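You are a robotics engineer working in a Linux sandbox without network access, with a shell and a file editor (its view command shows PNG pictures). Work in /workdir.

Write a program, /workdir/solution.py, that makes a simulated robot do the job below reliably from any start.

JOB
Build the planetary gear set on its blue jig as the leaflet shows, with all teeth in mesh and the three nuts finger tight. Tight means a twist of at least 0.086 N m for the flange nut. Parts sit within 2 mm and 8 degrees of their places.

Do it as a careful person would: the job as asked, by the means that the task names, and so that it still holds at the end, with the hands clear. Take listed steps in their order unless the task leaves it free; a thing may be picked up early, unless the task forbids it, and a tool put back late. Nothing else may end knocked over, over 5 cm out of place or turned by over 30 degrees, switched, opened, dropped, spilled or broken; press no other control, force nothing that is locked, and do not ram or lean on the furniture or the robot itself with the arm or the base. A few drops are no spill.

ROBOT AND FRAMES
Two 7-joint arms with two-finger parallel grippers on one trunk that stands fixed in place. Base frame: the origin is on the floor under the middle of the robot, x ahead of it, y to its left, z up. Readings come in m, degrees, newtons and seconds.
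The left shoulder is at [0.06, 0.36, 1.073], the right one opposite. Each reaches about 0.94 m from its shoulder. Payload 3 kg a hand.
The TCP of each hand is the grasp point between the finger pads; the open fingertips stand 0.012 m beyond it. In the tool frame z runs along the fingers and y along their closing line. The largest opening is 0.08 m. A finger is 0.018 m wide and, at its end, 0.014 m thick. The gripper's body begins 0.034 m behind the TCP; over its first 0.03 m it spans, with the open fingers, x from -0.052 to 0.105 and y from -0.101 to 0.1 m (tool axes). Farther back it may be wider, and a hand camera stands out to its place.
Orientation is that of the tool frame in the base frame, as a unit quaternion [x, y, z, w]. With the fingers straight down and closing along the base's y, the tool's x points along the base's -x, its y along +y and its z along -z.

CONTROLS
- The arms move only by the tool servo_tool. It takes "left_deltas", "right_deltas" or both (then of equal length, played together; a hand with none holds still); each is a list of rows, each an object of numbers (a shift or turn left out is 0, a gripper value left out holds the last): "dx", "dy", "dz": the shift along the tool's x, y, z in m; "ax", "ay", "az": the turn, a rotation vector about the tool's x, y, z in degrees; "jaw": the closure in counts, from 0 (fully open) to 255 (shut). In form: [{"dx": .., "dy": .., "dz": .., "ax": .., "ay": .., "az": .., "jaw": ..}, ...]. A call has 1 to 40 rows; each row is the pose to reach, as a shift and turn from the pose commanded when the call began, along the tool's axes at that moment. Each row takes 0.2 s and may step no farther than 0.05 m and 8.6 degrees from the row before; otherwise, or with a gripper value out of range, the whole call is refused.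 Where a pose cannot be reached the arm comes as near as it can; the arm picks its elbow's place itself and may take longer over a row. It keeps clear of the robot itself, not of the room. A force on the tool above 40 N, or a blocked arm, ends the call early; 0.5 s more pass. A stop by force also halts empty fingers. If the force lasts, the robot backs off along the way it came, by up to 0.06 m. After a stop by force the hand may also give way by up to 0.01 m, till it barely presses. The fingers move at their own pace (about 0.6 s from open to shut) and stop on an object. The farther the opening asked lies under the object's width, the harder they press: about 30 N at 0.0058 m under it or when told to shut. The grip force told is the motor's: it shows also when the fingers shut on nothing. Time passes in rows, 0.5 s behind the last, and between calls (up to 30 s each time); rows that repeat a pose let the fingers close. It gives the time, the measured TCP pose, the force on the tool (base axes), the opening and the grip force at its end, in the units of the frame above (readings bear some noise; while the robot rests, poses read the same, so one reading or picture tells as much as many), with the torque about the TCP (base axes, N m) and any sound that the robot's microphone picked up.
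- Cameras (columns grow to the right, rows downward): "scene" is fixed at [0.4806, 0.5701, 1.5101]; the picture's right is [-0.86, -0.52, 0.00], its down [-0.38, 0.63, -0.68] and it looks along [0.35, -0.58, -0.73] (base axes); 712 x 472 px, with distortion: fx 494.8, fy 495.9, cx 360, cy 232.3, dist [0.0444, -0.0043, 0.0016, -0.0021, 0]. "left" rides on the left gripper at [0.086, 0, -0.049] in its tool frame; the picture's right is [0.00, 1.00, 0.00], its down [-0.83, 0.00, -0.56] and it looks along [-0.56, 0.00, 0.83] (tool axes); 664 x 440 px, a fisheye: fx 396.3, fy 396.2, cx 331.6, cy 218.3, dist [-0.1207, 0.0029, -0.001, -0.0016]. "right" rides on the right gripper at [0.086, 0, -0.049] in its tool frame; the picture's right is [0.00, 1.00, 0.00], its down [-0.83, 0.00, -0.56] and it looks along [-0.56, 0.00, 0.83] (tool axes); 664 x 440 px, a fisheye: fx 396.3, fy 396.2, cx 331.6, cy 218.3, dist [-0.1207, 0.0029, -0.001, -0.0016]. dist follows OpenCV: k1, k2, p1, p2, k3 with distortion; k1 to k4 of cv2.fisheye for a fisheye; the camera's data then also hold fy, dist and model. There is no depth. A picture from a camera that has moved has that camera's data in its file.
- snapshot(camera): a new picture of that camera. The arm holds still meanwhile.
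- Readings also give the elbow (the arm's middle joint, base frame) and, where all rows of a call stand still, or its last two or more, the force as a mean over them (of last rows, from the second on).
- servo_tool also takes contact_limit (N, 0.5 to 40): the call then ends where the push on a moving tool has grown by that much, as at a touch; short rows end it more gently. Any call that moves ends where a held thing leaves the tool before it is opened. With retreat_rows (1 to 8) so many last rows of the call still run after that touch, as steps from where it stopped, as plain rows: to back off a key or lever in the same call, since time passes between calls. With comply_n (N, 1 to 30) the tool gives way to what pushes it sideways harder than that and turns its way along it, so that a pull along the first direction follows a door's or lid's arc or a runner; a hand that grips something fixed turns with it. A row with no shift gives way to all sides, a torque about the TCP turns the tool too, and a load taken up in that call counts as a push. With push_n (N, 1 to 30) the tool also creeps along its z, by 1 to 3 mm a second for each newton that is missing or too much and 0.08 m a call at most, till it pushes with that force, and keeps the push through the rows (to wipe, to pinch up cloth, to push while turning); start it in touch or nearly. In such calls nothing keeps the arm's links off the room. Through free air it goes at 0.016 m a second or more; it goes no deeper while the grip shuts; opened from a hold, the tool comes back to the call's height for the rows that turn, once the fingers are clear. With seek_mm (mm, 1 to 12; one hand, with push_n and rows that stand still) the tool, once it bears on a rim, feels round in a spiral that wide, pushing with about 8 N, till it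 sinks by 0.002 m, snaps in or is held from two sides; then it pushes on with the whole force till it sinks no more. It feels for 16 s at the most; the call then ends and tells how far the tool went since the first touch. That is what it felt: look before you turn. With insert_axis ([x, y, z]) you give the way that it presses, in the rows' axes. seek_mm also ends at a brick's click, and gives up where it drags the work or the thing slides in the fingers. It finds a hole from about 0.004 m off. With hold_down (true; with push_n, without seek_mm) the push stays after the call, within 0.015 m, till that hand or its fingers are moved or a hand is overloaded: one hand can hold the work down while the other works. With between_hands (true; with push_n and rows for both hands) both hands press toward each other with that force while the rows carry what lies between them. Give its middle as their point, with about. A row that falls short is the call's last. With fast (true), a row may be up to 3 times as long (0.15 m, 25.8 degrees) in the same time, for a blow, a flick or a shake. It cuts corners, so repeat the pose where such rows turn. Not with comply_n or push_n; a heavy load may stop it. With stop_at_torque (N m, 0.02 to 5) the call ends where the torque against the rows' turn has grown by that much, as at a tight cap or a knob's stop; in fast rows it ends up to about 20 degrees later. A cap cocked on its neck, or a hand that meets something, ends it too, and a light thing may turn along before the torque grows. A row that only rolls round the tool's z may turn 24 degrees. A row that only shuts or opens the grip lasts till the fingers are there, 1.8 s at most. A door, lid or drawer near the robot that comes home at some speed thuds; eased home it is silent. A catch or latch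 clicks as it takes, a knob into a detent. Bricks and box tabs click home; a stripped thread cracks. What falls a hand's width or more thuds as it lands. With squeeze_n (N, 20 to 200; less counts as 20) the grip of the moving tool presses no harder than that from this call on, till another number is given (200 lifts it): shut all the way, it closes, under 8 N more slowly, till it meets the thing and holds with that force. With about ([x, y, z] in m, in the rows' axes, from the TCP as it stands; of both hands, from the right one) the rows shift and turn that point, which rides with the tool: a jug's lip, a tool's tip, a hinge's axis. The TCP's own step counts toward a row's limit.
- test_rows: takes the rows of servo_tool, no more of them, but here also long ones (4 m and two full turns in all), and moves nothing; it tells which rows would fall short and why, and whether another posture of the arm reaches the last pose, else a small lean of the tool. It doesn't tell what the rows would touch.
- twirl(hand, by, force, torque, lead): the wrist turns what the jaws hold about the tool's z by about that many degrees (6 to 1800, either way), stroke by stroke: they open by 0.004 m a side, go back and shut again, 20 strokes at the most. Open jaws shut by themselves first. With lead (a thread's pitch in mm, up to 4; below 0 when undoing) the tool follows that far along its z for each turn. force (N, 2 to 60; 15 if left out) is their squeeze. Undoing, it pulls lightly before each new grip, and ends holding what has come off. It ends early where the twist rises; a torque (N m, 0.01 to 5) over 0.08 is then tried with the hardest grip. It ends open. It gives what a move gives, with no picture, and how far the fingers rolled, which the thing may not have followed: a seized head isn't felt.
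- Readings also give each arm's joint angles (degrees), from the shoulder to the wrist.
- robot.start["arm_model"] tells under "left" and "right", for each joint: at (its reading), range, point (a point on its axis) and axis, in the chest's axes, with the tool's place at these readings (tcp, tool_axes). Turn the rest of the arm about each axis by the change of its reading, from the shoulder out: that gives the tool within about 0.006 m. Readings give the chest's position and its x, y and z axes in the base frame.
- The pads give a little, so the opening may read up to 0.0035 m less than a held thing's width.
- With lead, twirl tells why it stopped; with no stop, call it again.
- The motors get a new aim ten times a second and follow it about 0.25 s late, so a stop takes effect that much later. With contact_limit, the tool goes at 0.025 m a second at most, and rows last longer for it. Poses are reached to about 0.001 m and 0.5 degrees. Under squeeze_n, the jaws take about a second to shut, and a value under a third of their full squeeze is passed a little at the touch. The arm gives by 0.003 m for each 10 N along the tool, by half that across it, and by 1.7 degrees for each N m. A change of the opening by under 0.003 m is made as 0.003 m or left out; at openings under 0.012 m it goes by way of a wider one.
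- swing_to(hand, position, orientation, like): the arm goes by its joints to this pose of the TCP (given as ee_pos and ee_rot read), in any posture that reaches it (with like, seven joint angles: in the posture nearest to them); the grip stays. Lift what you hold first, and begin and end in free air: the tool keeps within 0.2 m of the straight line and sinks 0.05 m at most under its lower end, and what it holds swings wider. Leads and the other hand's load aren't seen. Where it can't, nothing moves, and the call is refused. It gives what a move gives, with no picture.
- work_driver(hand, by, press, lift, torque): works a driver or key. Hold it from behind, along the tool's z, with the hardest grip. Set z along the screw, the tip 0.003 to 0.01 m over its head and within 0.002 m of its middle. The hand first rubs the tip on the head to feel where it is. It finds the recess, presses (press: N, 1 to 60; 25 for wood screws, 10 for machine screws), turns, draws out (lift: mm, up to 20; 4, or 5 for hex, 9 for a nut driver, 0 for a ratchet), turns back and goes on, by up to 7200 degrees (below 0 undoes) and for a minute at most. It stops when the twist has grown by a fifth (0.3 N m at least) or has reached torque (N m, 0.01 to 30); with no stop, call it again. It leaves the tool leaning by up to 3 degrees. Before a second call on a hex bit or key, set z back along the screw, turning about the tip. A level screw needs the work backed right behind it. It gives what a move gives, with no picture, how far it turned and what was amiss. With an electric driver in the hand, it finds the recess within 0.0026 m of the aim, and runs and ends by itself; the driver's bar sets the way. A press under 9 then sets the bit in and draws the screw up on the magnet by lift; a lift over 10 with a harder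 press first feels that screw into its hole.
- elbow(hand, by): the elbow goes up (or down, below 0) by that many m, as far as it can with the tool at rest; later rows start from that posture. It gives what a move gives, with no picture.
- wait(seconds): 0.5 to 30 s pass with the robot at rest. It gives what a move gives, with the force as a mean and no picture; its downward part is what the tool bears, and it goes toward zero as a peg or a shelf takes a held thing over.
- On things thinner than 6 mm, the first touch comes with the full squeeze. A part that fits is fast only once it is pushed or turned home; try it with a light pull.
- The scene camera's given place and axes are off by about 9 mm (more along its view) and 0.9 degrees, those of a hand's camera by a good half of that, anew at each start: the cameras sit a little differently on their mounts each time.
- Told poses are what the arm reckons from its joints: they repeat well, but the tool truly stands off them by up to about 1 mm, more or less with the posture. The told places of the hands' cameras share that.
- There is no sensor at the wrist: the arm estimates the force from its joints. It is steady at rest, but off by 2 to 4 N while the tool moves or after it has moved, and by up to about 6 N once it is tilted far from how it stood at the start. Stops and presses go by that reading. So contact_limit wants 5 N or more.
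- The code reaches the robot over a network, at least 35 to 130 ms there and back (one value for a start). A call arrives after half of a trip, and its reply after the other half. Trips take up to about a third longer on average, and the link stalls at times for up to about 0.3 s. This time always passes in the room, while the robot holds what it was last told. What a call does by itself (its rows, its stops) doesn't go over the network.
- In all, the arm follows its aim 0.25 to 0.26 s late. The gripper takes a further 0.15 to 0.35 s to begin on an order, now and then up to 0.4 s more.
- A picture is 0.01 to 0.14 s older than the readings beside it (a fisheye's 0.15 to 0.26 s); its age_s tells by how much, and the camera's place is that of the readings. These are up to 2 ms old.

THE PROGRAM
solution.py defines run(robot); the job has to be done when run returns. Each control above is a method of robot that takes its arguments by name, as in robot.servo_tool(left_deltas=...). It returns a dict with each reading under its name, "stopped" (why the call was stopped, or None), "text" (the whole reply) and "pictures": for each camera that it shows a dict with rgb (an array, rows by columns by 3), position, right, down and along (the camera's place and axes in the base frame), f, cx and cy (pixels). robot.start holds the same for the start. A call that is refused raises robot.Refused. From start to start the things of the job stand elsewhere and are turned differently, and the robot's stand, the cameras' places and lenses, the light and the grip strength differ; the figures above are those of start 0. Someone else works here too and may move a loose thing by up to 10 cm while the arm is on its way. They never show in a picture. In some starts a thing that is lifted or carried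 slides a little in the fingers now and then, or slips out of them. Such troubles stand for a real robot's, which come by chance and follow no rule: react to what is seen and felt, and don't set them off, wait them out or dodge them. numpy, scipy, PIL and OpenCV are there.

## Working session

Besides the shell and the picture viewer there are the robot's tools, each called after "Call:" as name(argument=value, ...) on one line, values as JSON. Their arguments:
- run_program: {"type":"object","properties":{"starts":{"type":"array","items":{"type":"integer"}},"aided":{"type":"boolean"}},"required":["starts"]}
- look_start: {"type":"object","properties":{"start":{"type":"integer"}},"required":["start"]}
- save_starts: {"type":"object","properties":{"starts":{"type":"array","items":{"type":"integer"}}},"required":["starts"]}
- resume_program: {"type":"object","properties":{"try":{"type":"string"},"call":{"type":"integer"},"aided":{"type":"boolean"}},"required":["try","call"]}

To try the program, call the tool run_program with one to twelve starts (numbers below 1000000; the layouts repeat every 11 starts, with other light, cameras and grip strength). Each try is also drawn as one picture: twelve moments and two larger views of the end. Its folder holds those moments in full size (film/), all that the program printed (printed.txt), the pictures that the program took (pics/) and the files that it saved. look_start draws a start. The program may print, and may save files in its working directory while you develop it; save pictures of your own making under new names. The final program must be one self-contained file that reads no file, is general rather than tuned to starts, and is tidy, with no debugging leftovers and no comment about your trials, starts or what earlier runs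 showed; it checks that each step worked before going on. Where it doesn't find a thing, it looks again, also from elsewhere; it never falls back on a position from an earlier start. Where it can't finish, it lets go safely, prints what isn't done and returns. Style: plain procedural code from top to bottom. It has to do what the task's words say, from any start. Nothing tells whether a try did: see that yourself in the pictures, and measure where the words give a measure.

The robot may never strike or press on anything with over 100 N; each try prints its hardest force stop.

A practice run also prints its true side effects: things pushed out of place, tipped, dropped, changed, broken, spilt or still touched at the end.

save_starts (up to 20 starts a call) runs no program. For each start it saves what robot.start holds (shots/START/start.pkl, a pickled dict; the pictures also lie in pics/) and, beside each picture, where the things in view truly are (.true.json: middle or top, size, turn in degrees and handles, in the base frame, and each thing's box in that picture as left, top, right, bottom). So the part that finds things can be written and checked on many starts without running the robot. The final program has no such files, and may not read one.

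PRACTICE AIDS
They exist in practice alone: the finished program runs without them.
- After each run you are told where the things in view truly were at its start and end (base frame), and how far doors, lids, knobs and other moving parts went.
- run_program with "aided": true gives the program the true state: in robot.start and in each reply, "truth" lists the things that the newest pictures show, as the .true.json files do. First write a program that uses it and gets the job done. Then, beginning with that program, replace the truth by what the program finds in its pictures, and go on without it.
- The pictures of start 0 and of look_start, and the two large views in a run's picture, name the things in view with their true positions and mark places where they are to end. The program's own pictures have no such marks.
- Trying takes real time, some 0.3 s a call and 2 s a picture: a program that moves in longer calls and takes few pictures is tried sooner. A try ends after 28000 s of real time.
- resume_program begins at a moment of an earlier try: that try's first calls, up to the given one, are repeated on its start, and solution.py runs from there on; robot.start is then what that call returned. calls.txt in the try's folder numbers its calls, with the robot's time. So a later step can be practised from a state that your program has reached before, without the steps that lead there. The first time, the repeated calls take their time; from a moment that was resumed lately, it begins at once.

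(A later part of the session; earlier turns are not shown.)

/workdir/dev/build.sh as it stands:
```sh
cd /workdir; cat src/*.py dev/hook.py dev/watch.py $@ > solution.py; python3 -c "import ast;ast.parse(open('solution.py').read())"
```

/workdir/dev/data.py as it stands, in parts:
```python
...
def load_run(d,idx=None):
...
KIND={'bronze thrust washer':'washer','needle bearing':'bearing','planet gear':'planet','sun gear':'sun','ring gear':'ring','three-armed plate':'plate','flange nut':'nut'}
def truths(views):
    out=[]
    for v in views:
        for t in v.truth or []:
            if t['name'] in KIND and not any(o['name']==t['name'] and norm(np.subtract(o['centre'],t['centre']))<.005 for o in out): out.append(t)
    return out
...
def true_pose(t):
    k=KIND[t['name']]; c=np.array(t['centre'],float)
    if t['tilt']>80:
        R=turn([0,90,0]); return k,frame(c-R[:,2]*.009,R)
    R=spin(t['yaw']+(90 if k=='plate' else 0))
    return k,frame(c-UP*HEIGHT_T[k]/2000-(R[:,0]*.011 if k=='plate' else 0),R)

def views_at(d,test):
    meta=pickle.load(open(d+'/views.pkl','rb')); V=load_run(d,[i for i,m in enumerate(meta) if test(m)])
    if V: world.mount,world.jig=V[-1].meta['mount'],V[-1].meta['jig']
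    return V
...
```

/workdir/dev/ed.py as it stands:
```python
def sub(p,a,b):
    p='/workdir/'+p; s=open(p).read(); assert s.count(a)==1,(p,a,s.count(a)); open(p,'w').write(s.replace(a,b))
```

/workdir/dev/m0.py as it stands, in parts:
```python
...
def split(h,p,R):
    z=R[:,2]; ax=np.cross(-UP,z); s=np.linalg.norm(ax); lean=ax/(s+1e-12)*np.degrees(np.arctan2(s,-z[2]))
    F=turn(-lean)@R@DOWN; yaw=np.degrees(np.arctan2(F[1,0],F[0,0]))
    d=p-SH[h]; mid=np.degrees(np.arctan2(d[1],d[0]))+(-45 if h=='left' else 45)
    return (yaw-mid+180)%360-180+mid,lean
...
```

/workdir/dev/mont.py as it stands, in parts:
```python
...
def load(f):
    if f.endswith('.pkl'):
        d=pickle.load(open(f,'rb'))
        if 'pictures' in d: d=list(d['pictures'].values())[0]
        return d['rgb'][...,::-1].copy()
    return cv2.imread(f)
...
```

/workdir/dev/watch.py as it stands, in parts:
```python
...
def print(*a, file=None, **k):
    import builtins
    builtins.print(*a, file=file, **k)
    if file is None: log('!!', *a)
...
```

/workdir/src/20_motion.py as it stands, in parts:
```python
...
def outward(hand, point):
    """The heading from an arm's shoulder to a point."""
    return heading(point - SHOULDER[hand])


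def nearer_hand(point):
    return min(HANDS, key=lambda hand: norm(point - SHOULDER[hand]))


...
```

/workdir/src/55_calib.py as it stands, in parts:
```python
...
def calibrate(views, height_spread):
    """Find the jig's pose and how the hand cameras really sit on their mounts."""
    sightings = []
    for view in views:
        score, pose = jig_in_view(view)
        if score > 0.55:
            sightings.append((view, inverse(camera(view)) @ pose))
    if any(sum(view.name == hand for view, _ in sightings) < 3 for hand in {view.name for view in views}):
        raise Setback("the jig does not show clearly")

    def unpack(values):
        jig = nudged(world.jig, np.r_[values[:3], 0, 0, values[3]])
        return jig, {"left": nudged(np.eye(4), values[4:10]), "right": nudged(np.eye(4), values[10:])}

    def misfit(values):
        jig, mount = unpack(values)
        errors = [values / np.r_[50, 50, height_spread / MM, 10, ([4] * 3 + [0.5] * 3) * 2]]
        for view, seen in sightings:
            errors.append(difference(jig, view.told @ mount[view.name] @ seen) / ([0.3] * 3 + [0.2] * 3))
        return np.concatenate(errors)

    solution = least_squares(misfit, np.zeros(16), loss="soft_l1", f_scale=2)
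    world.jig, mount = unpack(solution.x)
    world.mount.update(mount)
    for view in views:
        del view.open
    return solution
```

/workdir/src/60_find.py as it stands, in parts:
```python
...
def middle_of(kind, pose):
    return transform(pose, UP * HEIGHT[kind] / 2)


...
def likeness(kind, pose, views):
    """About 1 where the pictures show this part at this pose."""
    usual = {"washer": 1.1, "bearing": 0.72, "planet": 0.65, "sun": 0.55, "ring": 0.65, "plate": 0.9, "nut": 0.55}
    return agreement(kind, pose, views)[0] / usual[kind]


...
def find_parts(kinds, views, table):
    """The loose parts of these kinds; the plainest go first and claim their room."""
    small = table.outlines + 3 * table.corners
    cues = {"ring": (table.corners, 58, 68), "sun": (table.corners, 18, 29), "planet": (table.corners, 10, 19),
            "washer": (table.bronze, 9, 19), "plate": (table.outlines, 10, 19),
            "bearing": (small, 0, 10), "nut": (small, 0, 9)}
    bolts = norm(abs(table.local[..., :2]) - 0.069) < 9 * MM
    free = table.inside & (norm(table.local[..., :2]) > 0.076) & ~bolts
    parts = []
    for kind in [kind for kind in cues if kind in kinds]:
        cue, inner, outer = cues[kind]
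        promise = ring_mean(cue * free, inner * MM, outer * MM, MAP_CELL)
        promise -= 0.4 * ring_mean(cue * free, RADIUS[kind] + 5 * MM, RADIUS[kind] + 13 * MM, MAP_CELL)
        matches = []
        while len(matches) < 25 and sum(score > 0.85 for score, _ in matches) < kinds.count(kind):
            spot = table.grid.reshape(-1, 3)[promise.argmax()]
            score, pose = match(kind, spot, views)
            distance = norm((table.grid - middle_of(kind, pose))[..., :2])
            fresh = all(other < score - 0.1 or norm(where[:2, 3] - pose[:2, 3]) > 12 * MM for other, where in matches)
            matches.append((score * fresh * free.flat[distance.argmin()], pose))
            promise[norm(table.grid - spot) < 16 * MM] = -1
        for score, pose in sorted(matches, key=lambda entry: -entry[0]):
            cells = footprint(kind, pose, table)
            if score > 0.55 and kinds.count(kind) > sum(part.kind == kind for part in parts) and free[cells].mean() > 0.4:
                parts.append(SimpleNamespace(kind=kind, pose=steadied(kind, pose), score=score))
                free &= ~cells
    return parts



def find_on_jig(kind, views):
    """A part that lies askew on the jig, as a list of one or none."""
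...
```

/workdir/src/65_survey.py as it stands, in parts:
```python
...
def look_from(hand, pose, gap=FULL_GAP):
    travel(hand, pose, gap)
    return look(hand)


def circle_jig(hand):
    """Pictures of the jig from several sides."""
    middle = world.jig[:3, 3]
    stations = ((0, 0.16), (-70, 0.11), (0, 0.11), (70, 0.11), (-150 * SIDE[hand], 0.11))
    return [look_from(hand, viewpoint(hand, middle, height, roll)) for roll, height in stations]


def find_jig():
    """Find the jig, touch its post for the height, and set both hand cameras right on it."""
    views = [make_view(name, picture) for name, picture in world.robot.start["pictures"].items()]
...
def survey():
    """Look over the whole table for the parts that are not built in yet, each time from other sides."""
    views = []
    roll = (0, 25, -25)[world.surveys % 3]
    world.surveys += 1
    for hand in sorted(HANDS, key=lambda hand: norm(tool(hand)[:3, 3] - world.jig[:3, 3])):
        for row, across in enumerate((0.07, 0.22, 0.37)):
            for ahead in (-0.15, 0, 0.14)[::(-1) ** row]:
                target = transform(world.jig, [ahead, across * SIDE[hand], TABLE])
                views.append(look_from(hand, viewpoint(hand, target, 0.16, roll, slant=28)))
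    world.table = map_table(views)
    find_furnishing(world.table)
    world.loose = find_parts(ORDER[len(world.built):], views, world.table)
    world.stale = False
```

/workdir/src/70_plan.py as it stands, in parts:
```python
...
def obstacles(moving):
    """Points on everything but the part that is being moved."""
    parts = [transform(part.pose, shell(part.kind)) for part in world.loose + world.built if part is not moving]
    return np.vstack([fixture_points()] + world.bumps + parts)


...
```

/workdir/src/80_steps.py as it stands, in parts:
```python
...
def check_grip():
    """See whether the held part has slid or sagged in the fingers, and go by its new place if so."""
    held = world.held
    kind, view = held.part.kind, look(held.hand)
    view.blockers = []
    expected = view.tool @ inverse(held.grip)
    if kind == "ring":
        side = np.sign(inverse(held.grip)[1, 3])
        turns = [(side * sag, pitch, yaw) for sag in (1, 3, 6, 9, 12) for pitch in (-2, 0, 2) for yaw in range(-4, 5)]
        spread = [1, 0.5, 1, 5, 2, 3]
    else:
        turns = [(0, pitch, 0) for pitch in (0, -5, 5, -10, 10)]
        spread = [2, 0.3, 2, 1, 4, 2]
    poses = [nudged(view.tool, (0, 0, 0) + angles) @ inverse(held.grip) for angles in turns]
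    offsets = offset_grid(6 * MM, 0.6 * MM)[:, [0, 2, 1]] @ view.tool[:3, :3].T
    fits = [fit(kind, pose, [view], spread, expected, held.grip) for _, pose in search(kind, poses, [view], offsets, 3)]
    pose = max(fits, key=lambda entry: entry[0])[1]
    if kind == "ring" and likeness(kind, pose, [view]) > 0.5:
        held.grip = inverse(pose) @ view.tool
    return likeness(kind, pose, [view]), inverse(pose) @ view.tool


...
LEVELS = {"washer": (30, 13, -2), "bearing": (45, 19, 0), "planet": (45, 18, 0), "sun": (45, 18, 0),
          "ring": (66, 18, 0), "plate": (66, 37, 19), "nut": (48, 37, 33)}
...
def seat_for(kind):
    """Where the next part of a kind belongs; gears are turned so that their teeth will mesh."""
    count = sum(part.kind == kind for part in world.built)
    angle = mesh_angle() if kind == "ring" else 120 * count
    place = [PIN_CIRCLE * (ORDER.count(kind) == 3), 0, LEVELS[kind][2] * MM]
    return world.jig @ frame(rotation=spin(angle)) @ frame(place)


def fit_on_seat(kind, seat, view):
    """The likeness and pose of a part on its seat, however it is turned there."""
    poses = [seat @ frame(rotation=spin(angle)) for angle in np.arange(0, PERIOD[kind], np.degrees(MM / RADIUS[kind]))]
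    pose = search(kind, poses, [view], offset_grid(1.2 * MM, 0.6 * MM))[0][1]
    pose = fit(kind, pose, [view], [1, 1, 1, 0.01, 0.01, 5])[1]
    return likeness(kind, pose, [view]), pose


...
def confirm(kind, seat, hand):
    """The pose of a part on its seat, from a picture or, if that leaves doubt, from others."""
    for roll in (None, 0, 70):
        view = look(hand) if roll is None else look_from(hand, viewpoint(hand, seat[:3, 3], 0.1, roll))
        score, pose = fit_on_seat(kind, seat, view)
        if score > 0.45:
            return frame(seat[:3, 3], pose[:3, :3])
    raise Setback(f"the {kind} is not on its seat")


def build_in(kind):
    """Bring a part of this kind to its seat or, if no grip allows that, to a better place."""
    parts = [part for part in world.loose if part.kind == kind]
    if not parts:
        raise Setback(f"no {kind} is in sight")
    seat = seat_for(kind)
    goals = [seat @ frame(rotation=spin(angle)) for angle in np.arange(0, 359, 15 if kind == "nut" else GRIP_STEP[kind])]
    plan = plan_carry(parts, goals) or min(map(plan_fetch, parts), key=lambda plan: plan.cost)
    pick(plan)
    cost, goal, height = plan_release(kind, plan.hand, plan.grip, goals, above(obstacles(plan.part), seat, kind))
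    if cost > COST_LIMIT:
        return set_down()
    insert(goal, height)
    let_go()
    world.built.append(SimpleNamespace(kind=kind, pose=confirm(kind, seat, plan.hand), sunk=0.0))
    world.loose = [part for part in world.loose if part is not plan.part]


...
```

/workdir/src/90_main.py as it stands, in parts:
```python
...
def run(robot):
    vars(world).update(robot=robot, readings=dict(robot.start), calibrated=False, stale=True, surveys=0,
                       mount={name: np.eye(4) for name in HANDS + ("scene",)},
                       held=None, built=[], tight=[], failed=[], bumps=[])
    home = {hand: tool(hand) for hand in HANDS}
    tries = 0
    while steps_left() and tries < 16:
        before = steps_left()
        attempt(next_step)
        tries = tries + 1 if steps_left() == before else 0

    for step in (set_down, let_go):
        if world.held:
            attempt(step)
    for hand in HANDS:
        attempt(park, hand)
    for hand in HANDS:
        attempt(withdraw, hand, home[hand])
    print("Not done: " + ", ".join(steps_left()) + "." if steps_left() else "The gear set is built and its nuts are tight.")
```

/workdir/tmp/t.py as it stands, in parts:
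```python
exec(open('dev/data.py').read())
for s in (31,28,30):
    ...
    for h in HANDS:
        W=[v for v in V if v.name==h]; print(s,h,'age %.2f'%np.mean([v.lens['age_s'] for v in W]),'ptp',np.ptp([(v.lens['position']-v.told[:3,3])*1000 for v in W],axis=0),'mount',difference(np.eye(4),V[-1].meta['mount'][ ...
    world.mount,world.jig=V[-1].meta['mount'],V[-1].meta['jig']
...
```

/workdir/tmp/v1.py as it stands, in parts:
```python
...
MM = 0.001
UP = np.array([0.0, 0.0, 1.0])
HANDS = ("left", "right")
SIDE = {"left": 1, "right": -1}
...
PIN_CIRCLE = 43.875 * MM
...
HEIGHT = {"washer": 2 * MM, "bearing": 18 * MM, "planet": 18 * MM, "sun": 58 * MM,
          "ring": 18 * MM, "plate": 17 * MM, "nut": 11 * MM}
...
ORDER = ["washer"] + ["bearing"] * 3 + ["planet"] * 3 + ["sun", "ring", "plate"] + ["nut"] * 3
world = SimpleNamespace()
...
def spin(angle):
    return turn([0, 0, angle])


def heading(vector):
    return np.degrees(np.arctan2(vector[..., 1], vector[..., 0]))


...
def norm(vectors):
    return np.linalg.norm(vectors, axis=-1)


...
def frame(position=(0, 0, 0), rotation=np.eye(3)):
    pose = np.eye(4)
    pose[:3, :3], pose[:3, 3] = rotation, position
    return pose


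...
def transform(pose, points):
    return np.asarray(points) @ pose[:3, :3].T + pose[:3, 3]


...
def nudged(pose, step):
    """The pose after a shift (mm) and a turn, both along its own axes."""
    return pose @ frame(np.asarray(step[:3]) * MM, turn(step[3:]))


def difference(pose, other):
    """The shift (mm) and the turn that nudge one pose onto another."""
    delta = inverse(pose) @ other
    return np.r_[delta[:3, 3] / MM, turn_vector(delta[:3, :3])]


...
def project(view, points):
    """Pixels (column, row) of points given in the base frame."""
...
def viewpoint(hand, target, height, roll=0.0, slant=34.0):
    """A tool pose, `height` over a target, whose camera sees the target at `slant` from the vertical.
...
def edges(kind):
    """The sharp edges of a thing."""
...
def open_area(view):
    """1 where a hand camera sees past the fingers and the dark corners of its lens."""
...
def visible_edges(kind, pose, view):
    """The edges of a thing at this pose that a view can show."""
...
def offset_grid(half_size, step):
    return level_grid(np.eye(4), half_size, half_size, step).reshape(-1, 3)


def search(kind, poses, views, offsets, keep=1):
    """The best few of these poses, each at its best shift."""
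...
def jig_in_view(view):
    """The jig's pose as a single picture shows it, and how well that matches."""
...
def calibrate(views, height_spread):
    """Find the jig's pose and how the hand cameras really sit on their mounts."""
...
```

```bash
cd /workdir; cat > tmp/lag.py <<'E'
exec(open('dev/data.py').read())
for d in sys.argv[1:]:
    V=load_run(d,range(9,28)); world.mount,world.jig=V[-1].meta['mount'],V[-1].meta['jig']; T=truths(V); print(d)
    for p,v in zip(V,V[1:]):
        out=[]
        for t in T:
            k,q=true_pose(t)
            if t['tilt']>1 or k not in('planet','sun','ring','washer'): continue
            if len(visible_edges(k,q,v))<.55*len(edges(k)): continue
            s,r=search(k,[q],[v],offset_grid(5*MM,.3*MM))[0]
            out.append((r-q)[:2,3]*1000)
        if out: print(v.index,v.name[0],'age %.2f'%v.lens['age_s'],'move',(v.tool-p.tool)[:2,3]*1000,'off',np.median(out,0),'sd',np.std(out,0),len(out))
E
python3 tmp/lag.py runs/020_start31 runs/020_start26; sed -n '/^288 /,$p' runs/020_start25/trace.txt | head -0; awk '$1>=289 && $1<=310' runs/020_start25/trace.txt | cut -c1-170 | tail -9
```

```text
runs/020_start31
10 r age 0.22 move [-134.3  -45.3] off [-2.3 -1.4] sd [0.4 1.2] 3
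11 r age 0.23 move [148.5   0.7] off [-1.3  0.9] sd [0.5 0.4] 2
12 r age 0.22 move [ 39.7 -48.1] off [-0.2  0.4] sd [0.5 0.5] 3
13 r age 0.22 move [  43.1 -113.9] off [-0.2  1.3] sd [0.5 0.2] 3
14 r age 0.22 move [-86.9  15.8] off [-0.8  0.5] sd [1.  0.7] 4
15 r age 0.24 move [-149.1    0.7] off [-0.2  0.1] sd [2.4 0.9] 5
16 r age 0.23 move [  -4.2 -144.6] off [ 1.1 -0.8] sd [1.  0.9] 4
17 r age 0.24 move [150.4  -0.7] off [1.  2.2] sd [0.9 0.9] 5
18 r age 0.22 move [119.7  -4.2] off [2.2 1.9] sd [0.3 0.6] 2
19 l age 0.23 move [-264.2  456.8] off [-3.8  0.4] sd [2.6 1.2] 3
20 l age 0.24 move [150.5  -3.5] off [-4.1  0.1] sd [0.6 0.6] 3
24 l age 0.23 move [-149.6    4.1] off [-3.8 -1.7] sd [1.9 2.3] 3
25 l age 0.24 move [  1.8 142.1] off [-2.  1.] sd [0. 0.] 1
runs/020_start26
10 r age 0.20 move [-176.1  -72.1] off [ 1.9 -1.4] sd [1.5 1. ] 5
11 r age 0.20 move [148.9   2.7] off [ 0.7 -0.5] sd [1.6 1.2] 5
12 r age 0.18 move [ 69.  -25.1] off [ 2.  -1.1] sd [0.8 0.3] 2
13 r age 0.18 move [  34.7 -126.2] off [1.1 0.4] sd [0.1 0.3] 2
14 r age 0.19 move [-105.9    5.9] off [1.  0.7] sd [0.1 1.1] 4
15 r age 0.20 move [-149.4   -2.1] off [ 1.8 -0. ] sd [0.3 1.2] 4
16 r age 0.20 move [  -1.6 -142.6] off [2.8 0.4] sd [1.1 0.6] 3
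17 r age 0.17 move [150.8  -0.3] off [2.4 1.3] sd [1.4 0.8] 4
18 r age 0.19 move [119.2  -0.2] off [1.6 1.3] sd [0.9 0.2] 3
19 l age 0.19 move [-266.5  452.3] off [ 1.7 -3.2] sd [0.5 1.8] 2
20 l age 0.19 move [149.5  -2.6] off [ 0.3 -1.7] sd [0.8 1.5] 4
21 l age 0.18 move [78.2 18.1] off [ 0.4 -1.7] sd [1.2 3. ] 2
24 l age 0.19 move [-148.6    1.8] off [-0.5 -1.1] sd [2.5 1.9] 4
301 495.3 servo l 2  [666.1 223.3 794.4] F [ 0.7 -0.4 -0.7] M 0.03 gap 19.0 
302 496.3 servo l 2  [666.2 224.2 794.5] F [1.5 0.3 0.6] M 0.05 gap 19.0 
303 497.3 servo l 2  [665.7 223.1 794.3] F [0.6 0.4 0.7] M -0.06 gap 19.0 
304 498.3 servo l 2  [665.4 224.  794.4] F [0.3 0.3 0.3] M -0.02 gap 19.0 
305 501.0 servo l 10 {'contact_limit': 8} [666.3 223.6 769. ] F [-0.2  0.   0.1] M 0.10 gap 19.0 
306 502.4 servo l 2  [666.5 223.7 769.2] F [0.1 0.9 0.4] M 0.05 gap 9.9 
307 503.8 servo l 4  [666.  223.3 790.7] F [ 0.9  0.5 -5.1] M -0.04 gap 11.4 
309 505.9 servo l 1  [666.3 223.8 889.8] F [0.  0.7 0.7] M -0.11 gap 0.0 
310 511.1 servo l 23  [585.1  85.8 899.4] F [-0.3  1.2 -0.2] M -0.06 gap 79.4 
```

```bash
cd /workdir; cat > tmp/truemount.py <<'E'
exec(open('dev/data.py').read())
for d in sys.argv[1:]:
    V=load_run(d,range(0,28)); world.mount,world.jig=dict(V[-1].meta['mount']),V[-1].meta['jig']; T=truths(V); print(d,'jig',world.jig[:3,3]*1000,heading(world.jig[:3,0]).round(2))
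    obs=[]; jig=frame([.76,round((world.jig[1,3]-.015)/.05)*.05+.015,.78],world.jig[:3,:3])
    for v in V:
        for t in T:
            k,q=true_pose(t)
            if t['tilt']>.5 or k not in('planet','sun','washer'): continue
            if len(visible_edges(k,q,v))<.55*len(edges(k)): continue
            s,r=search(k,[q],[v],offset_grid(6*MM,.3*MM))[0]
            if likeness(k,r,[v])>.8: obs.append((v,transform(q,UP*min(HEIGHT[k],.018)),project(v,transform(r,UP*min(HEIGHT[k],.018)))))
    for h in HANDS:
        O=[o for o in obs if o[0].name==h]; m0=world.mount[h]
        def f(x):
            world.mount[h]=nudged(np.eye(4),x); return np.concatenate([project(v,P)-p for v,P,p in O])
        x0=difference(np.eye(4),m0); r0=f(x0); s=least_squares(f,x0,loss='soft_l1')
        print(' ',h[0],len(O),'cal',x0,'px %.1f'%np.median(abs(r0)),'best',s.x,'px %.1f'%np.median(abs(s.fun)),'p90 %.1f'%np.percentile(abs(s.fun),90))
E
for s in 31 26 24 27 30; do python3 tmp/truemount.py runs/020_start$s > tmp/tm$s.txt & done; wait; cat tmp/tm{31,26,24,27,30}.txt; python3 - <<'E'
import pickle
m=pickle.load(open('/workdir/runs/020_start31/views.pkl','rb'))
print([t for t in m[3]['truth'] if 'jig' in t['name'] or 'planet' in t['name']][:2])
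E
```

```text
runs/020_start31 jig [760.2 114.6 780. ] -0.78
  l 4 cal [ 2.   2.4 -3.4  0.   0.2  0.7] px 2.1 best [ 2.3  5.8 -2.6  0.8  0.2  0. ] px 0.0 p90 0.0
  r 30 cal [-0.3 -1.3 -0.8 -0.1 -0.   0.9] px 1.6 best [-2.8 -2.1 -0.8 -0.2  0.4  0.4] px 0.3 p90 1.9
runs/020_start26 jig [760.2  14.8 781.5] -0.16
  l 9 cal [ 1.6  3.1  3.6 -0.3 -0.6  0. ] px 0.6 best [ 2.3  3.1  3.9 -0.2 -0.7  0.1] px 0.4 p90 0.5
  r 26 cal [-2.2 -3.7 -9.  -0.2  0.  -0.1] px 1.1 best [-2.3 -4.6 -8.  -0.1  0.  -0.2] px 0.4 p90 0.8
runs/020_start24 jig [760.  114.7 780. ] -0.08
  l 5 cal [ 3.6  1.1  4.8 -0.3  0.2 -0.3] px 0.5 best [ 6.   4.5  5.4  0.4 -0.3 -0.1] px 0.1 p90 0.3
  r 22 cal [ 0.6  3.3  0.3 -0.5 -0.1  0.2] px 0.4 best [ 0.4  2.6  0.1 -0.7 -0.1  0.3] px 0.3 p90 0.7
runs/020_start27 jig [760.   15.  779.9] -0.31
  l 4 cal [ 0.5 -0.6  6.7 -0.3  0.2  0.4] px 0.9 best [-0.1  2.6  7.7  0.4  0.3  0.3] px 0.1 p90 0.2
  r 19 cal [-6.8 -1.8  8.  -0.7  0.  -0. ] px 0.8 best [-7.8 -2.1  8.2 -0.7  0.1 -0.3] px 0.4 p90 0.8
runs/020_start30 jig [760.3  14.9 779.7] -0.07
  l 11 cal [-2.4  2.1 -8.4  0.1 -0.2 -0.2] px 0.7 best [-2.1  2.6 -9.3  0.3 -0.3 -0.3] px 0.2 p90 0.8
  r 21 cal [ 2.1  6.4  3.4 -0.5 -0.4  0.6] px 0.4 best [ 2.   5.8  3.6 -0.7 -0.4  0.6] px 0.3 p90 0.7
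[{'name': 'planet gear', 'centre': [0.861, -0.232, 0.749], 'size': [0.037, 0.037, 0.018], 'yaw': -161.0, 'tilt': 0, 'foot_top_z': [0.74, 0.758]}, {'name': 'planet gear', 'centre': [0.648, -0.119, 0.757], 'size': [0.037, 0.037, 0.018], 'yaw': 87.0, 'tilt': 0, 'foot_top_z': [0.748, 0.766]}]
```

```bash
cd /workdir; cat > tmp/recal.py <<'E'
exec(open('dev/data.py').read())
for d in sys.argv[1:]:
    V=load_run(d,range(0,28)); world.mount,world.jig=dict(V[-1].meta['mount']),V[-1].meta['jig']; h0=heading(world.jig[:3,0])
    U=V[:10]+[V[11],V[20]]
    for v in U: open_area(v)
    calibrate(U,.1*MM); print(d[-2:],'%.2f -> %.2f'%(h0,heading(world.jig[:3,0])),world.jig[:3,3]*1000,*[difference(np.eye(4),world.mount[h]) for h in HANDS],'%.2f %.2f'%(jig_in_view(V[11])[0],jig_in_view(V[20])[0]))
E
for s in 31 26 24 27 30 25 29 33; do python3 tmp/recal.py runs/020_start$s > tmp/tm$s.txt & done; wait; cat tmp/tm{31,26,24,27,30,25,29,33}.txt
```

```text
31 -0.78 -> -0.17 [760.  114.9 780. ] [ 1.1  2.7 -3.5  0.1  0.5  0.1] [-1.3 -1.5 -0.8 -0.   0.3  0.4] 1.03 1.03
26 -0.16 -> -0.11 [760.2  14.8 781.5] [ 1.6  3.3  3.6 -0.3 -0.6 -0. ] [-2.1 -4.1 -8.9 -0.3  0.  -0.2] 0.99 1.01
24 -0.08 -> -0.14 [760.1 114.7 780. ] [ 4.   1.1  4.8 -0.3  0.1 -0.2] [ 0.8  3.1  0.4 -0.5 -0.2  0.3] 0.99 1.03
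27 -0.31 -> 0.06 [760.   15.1 779.9] [-0.2 -0.6  6.7 -0.3  0.4  0.1] [-7.6 -1.9  8.  -0.7  0.2 -0.3] 1.01 1.00
30 -0.07 -> -0.35 [760.2  14.8 779.7] [-1.9  2.2 -8.5  0.1 -0.4  0.1] [ 2.6  6.6  3.5 -0.5 -0.6  0.8] 1.01 1.01
25 -0.27 -> -0.09 [760.   14.8 779.7] [ 0.5 -1.6  2.5  0.6 -0.   0.1] [ 2.9  3.6 -2.4  0.3  0.  -0.3] 1.01 1.00
29 -0.26 -> -0.15 [760.2  14.4 779.9] [ 2.   0.4  4.7 -0.   0.2 -0.5] [-5.8 -4.7 -4.7  0.2 -0.9 -0.1] 1.01 0.98
33 -0.41 -> -0.39 [760.3  65.1 779.1] [-0.5 -1.8 -9.2 -0.1 -0.3  0.4] [-0.3  4.3  5.7 -0.1 -0.2  0.6] 1.02 1.03
```

```bash
cd /workdir; cat dev/ed.py; cat > tmp/e.py <<'E'
exec(open('dev/ed.py').read())
sub('src/65_survey.py','''    middle = world.jig[:3, 3]
    stations = ((0, 0.16), (-70, 0.11), (0, 0.11), (70, 0.11), (-150 * SIDE[hand], 0.11))
    return [look_from(hand, viewpoint(hand, middle, height, roll)) for roll, height in stations]
''','''    middle = world.jig[:3, 3]
    across = spin(outward(hand, middle))[:, 1]
    stations = ((0, 0.16, 0), (-70, 0.11, 0), (0, 0.13, -0.09), (0, 0.11, 0), (0, 0.13, 0.09),
                (70, 0.11, 0), (-150 * SIDE[hand], 0.11, 0))
    return [look_from(hand, viewpoint(hand, middle + aside * across, height, roll))
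            for roll, height, aside in stations]
''')
E
python3 tmp/e.py
cat > tmp/empty.py <<'E'
exec(open('dev/data.py').read())
d=sys.argv[1]; V=views_at(d,lambda m:not m['held'] and m['jig'] is not None and norm(m['tool'][:2,3]-m['jig'][:2,3])<.07); R={}
for v in V:
    n=len(v.meta['built'])
    for i in (n-1,n,n+1):
        if not 0<=i<13: continue
        k=ORDER[i]; c=ORDER[:i].count(k); seat=world.jig@frame(rotation=spin(120*c))@frame([PIN_CIRCLE*(ORDER.count(k)==3),0,LEVELS[k][2]*MM])
        there=any(KIND.get(t['name'])==k and norm(np.array(t['centre'])-middle_of(k,seat))<(.013 if k=='plate' else .003) and t['tilt']<3 for t in v.truth or [])
        if v.meta['tool'][2,3]<.86 and i==n and not there: continue
        print(k,int(there),int(v.meta['tool'][2,3]>.875),'%.2f'%fit_on_seat(k,seat,v)[0])
E
for s in 24 25 26 27 28 29 30 31 33; do python3 tmp/empty.py runs/020_start$s > tmp/tm$s.txt & done; wait; cat tmp/tm{24,25,26,27,28,29,30,31,33}.txt | python3 -c "
import sys,collections,numpy as np
R=collections.defaultdict(list)
for l in sys.stdin:
    k,t,h,s=l.split(); R[k,t,h].append(float(s))
for k in sorted(R): print(k,len(R[k]),np.percentile(R[k],[0,10,50,90,100]).round(2))"
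```

```text
def sub(p,a,b):
    p='/workdir/'+p; s=open(p).read(); assert s.count(a)==1,(p,a,s.count(a)); open(p,'w').write(s.replace(a,b))
('bearing', '0', '0') 32 [-0.06  0.    0.23  0.38  0.53]
('bearing', '0', '1') 85 [-0.03  0.17  0.33  0.45  0.64]
('bearing', '1', '0') 52 [0.   0.34 0.74 1.03 1.24]
('bearing', '1', '1') 1 [0.98 0.98 0.98 0.98 0.98]
('nut', '0', '0') 18 [-0.1  -0.06  0.04  1.09  1.36]
('nut', '0', '1') 2 [0. 0. 0. 0. 0.]
('nut', '1', '0') 18 [0.   0.48 1.06 1.24 1.86]
('nut', '1', '1') 2 [1.22 1.22 1.23 1.24 1.24]
('planet', '0', '0') 27 [0.02 0.13 0.3  0.44 0.54]
('planet', '0', '1') 3 [0.2  0.23 0.35 0.37 0.38]
('planet', '1', '0') 53 [0.24 0.57 0.89 1.21 1.37]
('planet', '1', '1') 2 [0.75 0.77 0.84 0.91 0.93]
('plate', '0', '0') 10 [0.1  0.12 0.14 0.72 0.75]
('plate', '0', '1') 28 [0.12 0.16 0.19 0.25 0.28]
('plate', '1', '0') 6 [0.61 0.66 0.78 0.79 0.79]
('plate', '1', '1') 2 [0.77 0.77 0.79 0.81 0.81]
('ring', '0', '0') 9 [0.15 0.17 0.22 0.43 1.2 ]
('ring', '0', '1') 29 [0.08 0.1  0.14 0.27 0.3 ]
('ring', '1', '0') 8 [0.8  0.86 1.   1.14 1.17]
('sun', '0', '0') 10 [-0.07 -0.05  0.04  0.31  1.17]
('sun', '1', '0') 15 [0.97 1.17 1.27 1.4  1.45]
('sun', '1', '1') 29 [1.17 1.24 1.36 1.51 1.56]
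('washer', '0', '0') 4 [0.07 0.07 0.08 0.13 0.14]
('washer', '0', '1') 82 [0.03 0.07 0.11 0.14 0.2 ]
('washer', '1', '0') 18 [0.48 0.5  0.64 0.83 0.85]
('washer', '1', '1') 1 [1.05 1.05 1.05 1.05 1.05]
```

```bash
cd /workdir; cat > tmp/e.py <<'E'
exec(open('dev/ed.py').read())
sub('src/65_survey.py','''    world.loose = find_parts(ORDER[len(world.built):], views, world.table)
    world.stale = False
''','''    wanted = ORDER[len(world.built):]
    world.loose = find_parts(wanted, views, world.table)
    if sum(part.kind == wanted[0] for part in world.loose) < wanted.count(wanted[0]):
        search_jig(wanted[0])
    world.stale = False


def search_jig(kind):
    """Look on the jig for a part that is missing from the table: it may be on its seat, or lie askew."""
    seat, hand = seat_for(kind), nearer_hand(world.jig[:3, 3])
    views = [look_from(hand, viewpoint(hand, world.jig[:3, 3], 0.12, roll)) for roll in (-70, 0, 70)]
    scores, poses = zip(*[fit_on_seat(kind, seat, view) for view in views])
    if np.mean(scores) > 0.65:
        note_built(kind, frame(seat[:3, 3], poses[np.argmax(scores)][:3, :3]))
    else:
        world.loose += find_on_jig(kind, views)
''')
sub('src/80_steps.py','''    world.built.append(SimpleNamespace(kind=kind, pose=confirm(kind, seat, plan.hand), sunk=0.0))
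''','''    note_built(kind, confirm(kind, seat, plan.hand))
''')
sub('src/80_steps.py','''def build_in(kind):''','''def note_built(kind, pose):
    world.built.append(SimpleNamespace(kind=kind, pose=pose, sunk=0.0))


def build_in(kind):''')
sub('src/80_steps.py','''        if score > 0.45:
            return frame''','''        if score > (0.3 if kind == "washer" else 0.45):
            return frame''')
sub('src/80_steps.py','''    if kind == "ring" and likeness(kind, pose, [view]) > 0.5:
        held.grip''','''    slid = norm((pose - expected)[:3, 3]) > 3.5 * MM
    if likeness(kind, pose, [view]) > (0.5 if kind == "ring" else 0.7 if slid else np.inf):
        held.grip''')
sub('src/60_find.py','''    return parts



def''','''    return parts


def''')
sub('src/70_plan.py',' + world.bumps + parts',' + parts')
sub('src/90_main.py',', bumps=[]','')
sub('src/55_calib.py','''    solution = least_squares(misfit, np.zeros(16), loss="soft_l1", f_scale=2)
    world.jig, mount = unpack(solution.x)''','''    world.jig, mount = unpack(least_squares(misfit, np.zeros(16), loss="soft_l1", f_scale=2).x)''')
sub('src/55_calib.py','''    return solution
''','')
E
python3 tmp/e.py; bash dev/build.sh
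```

```text
(no output)
```

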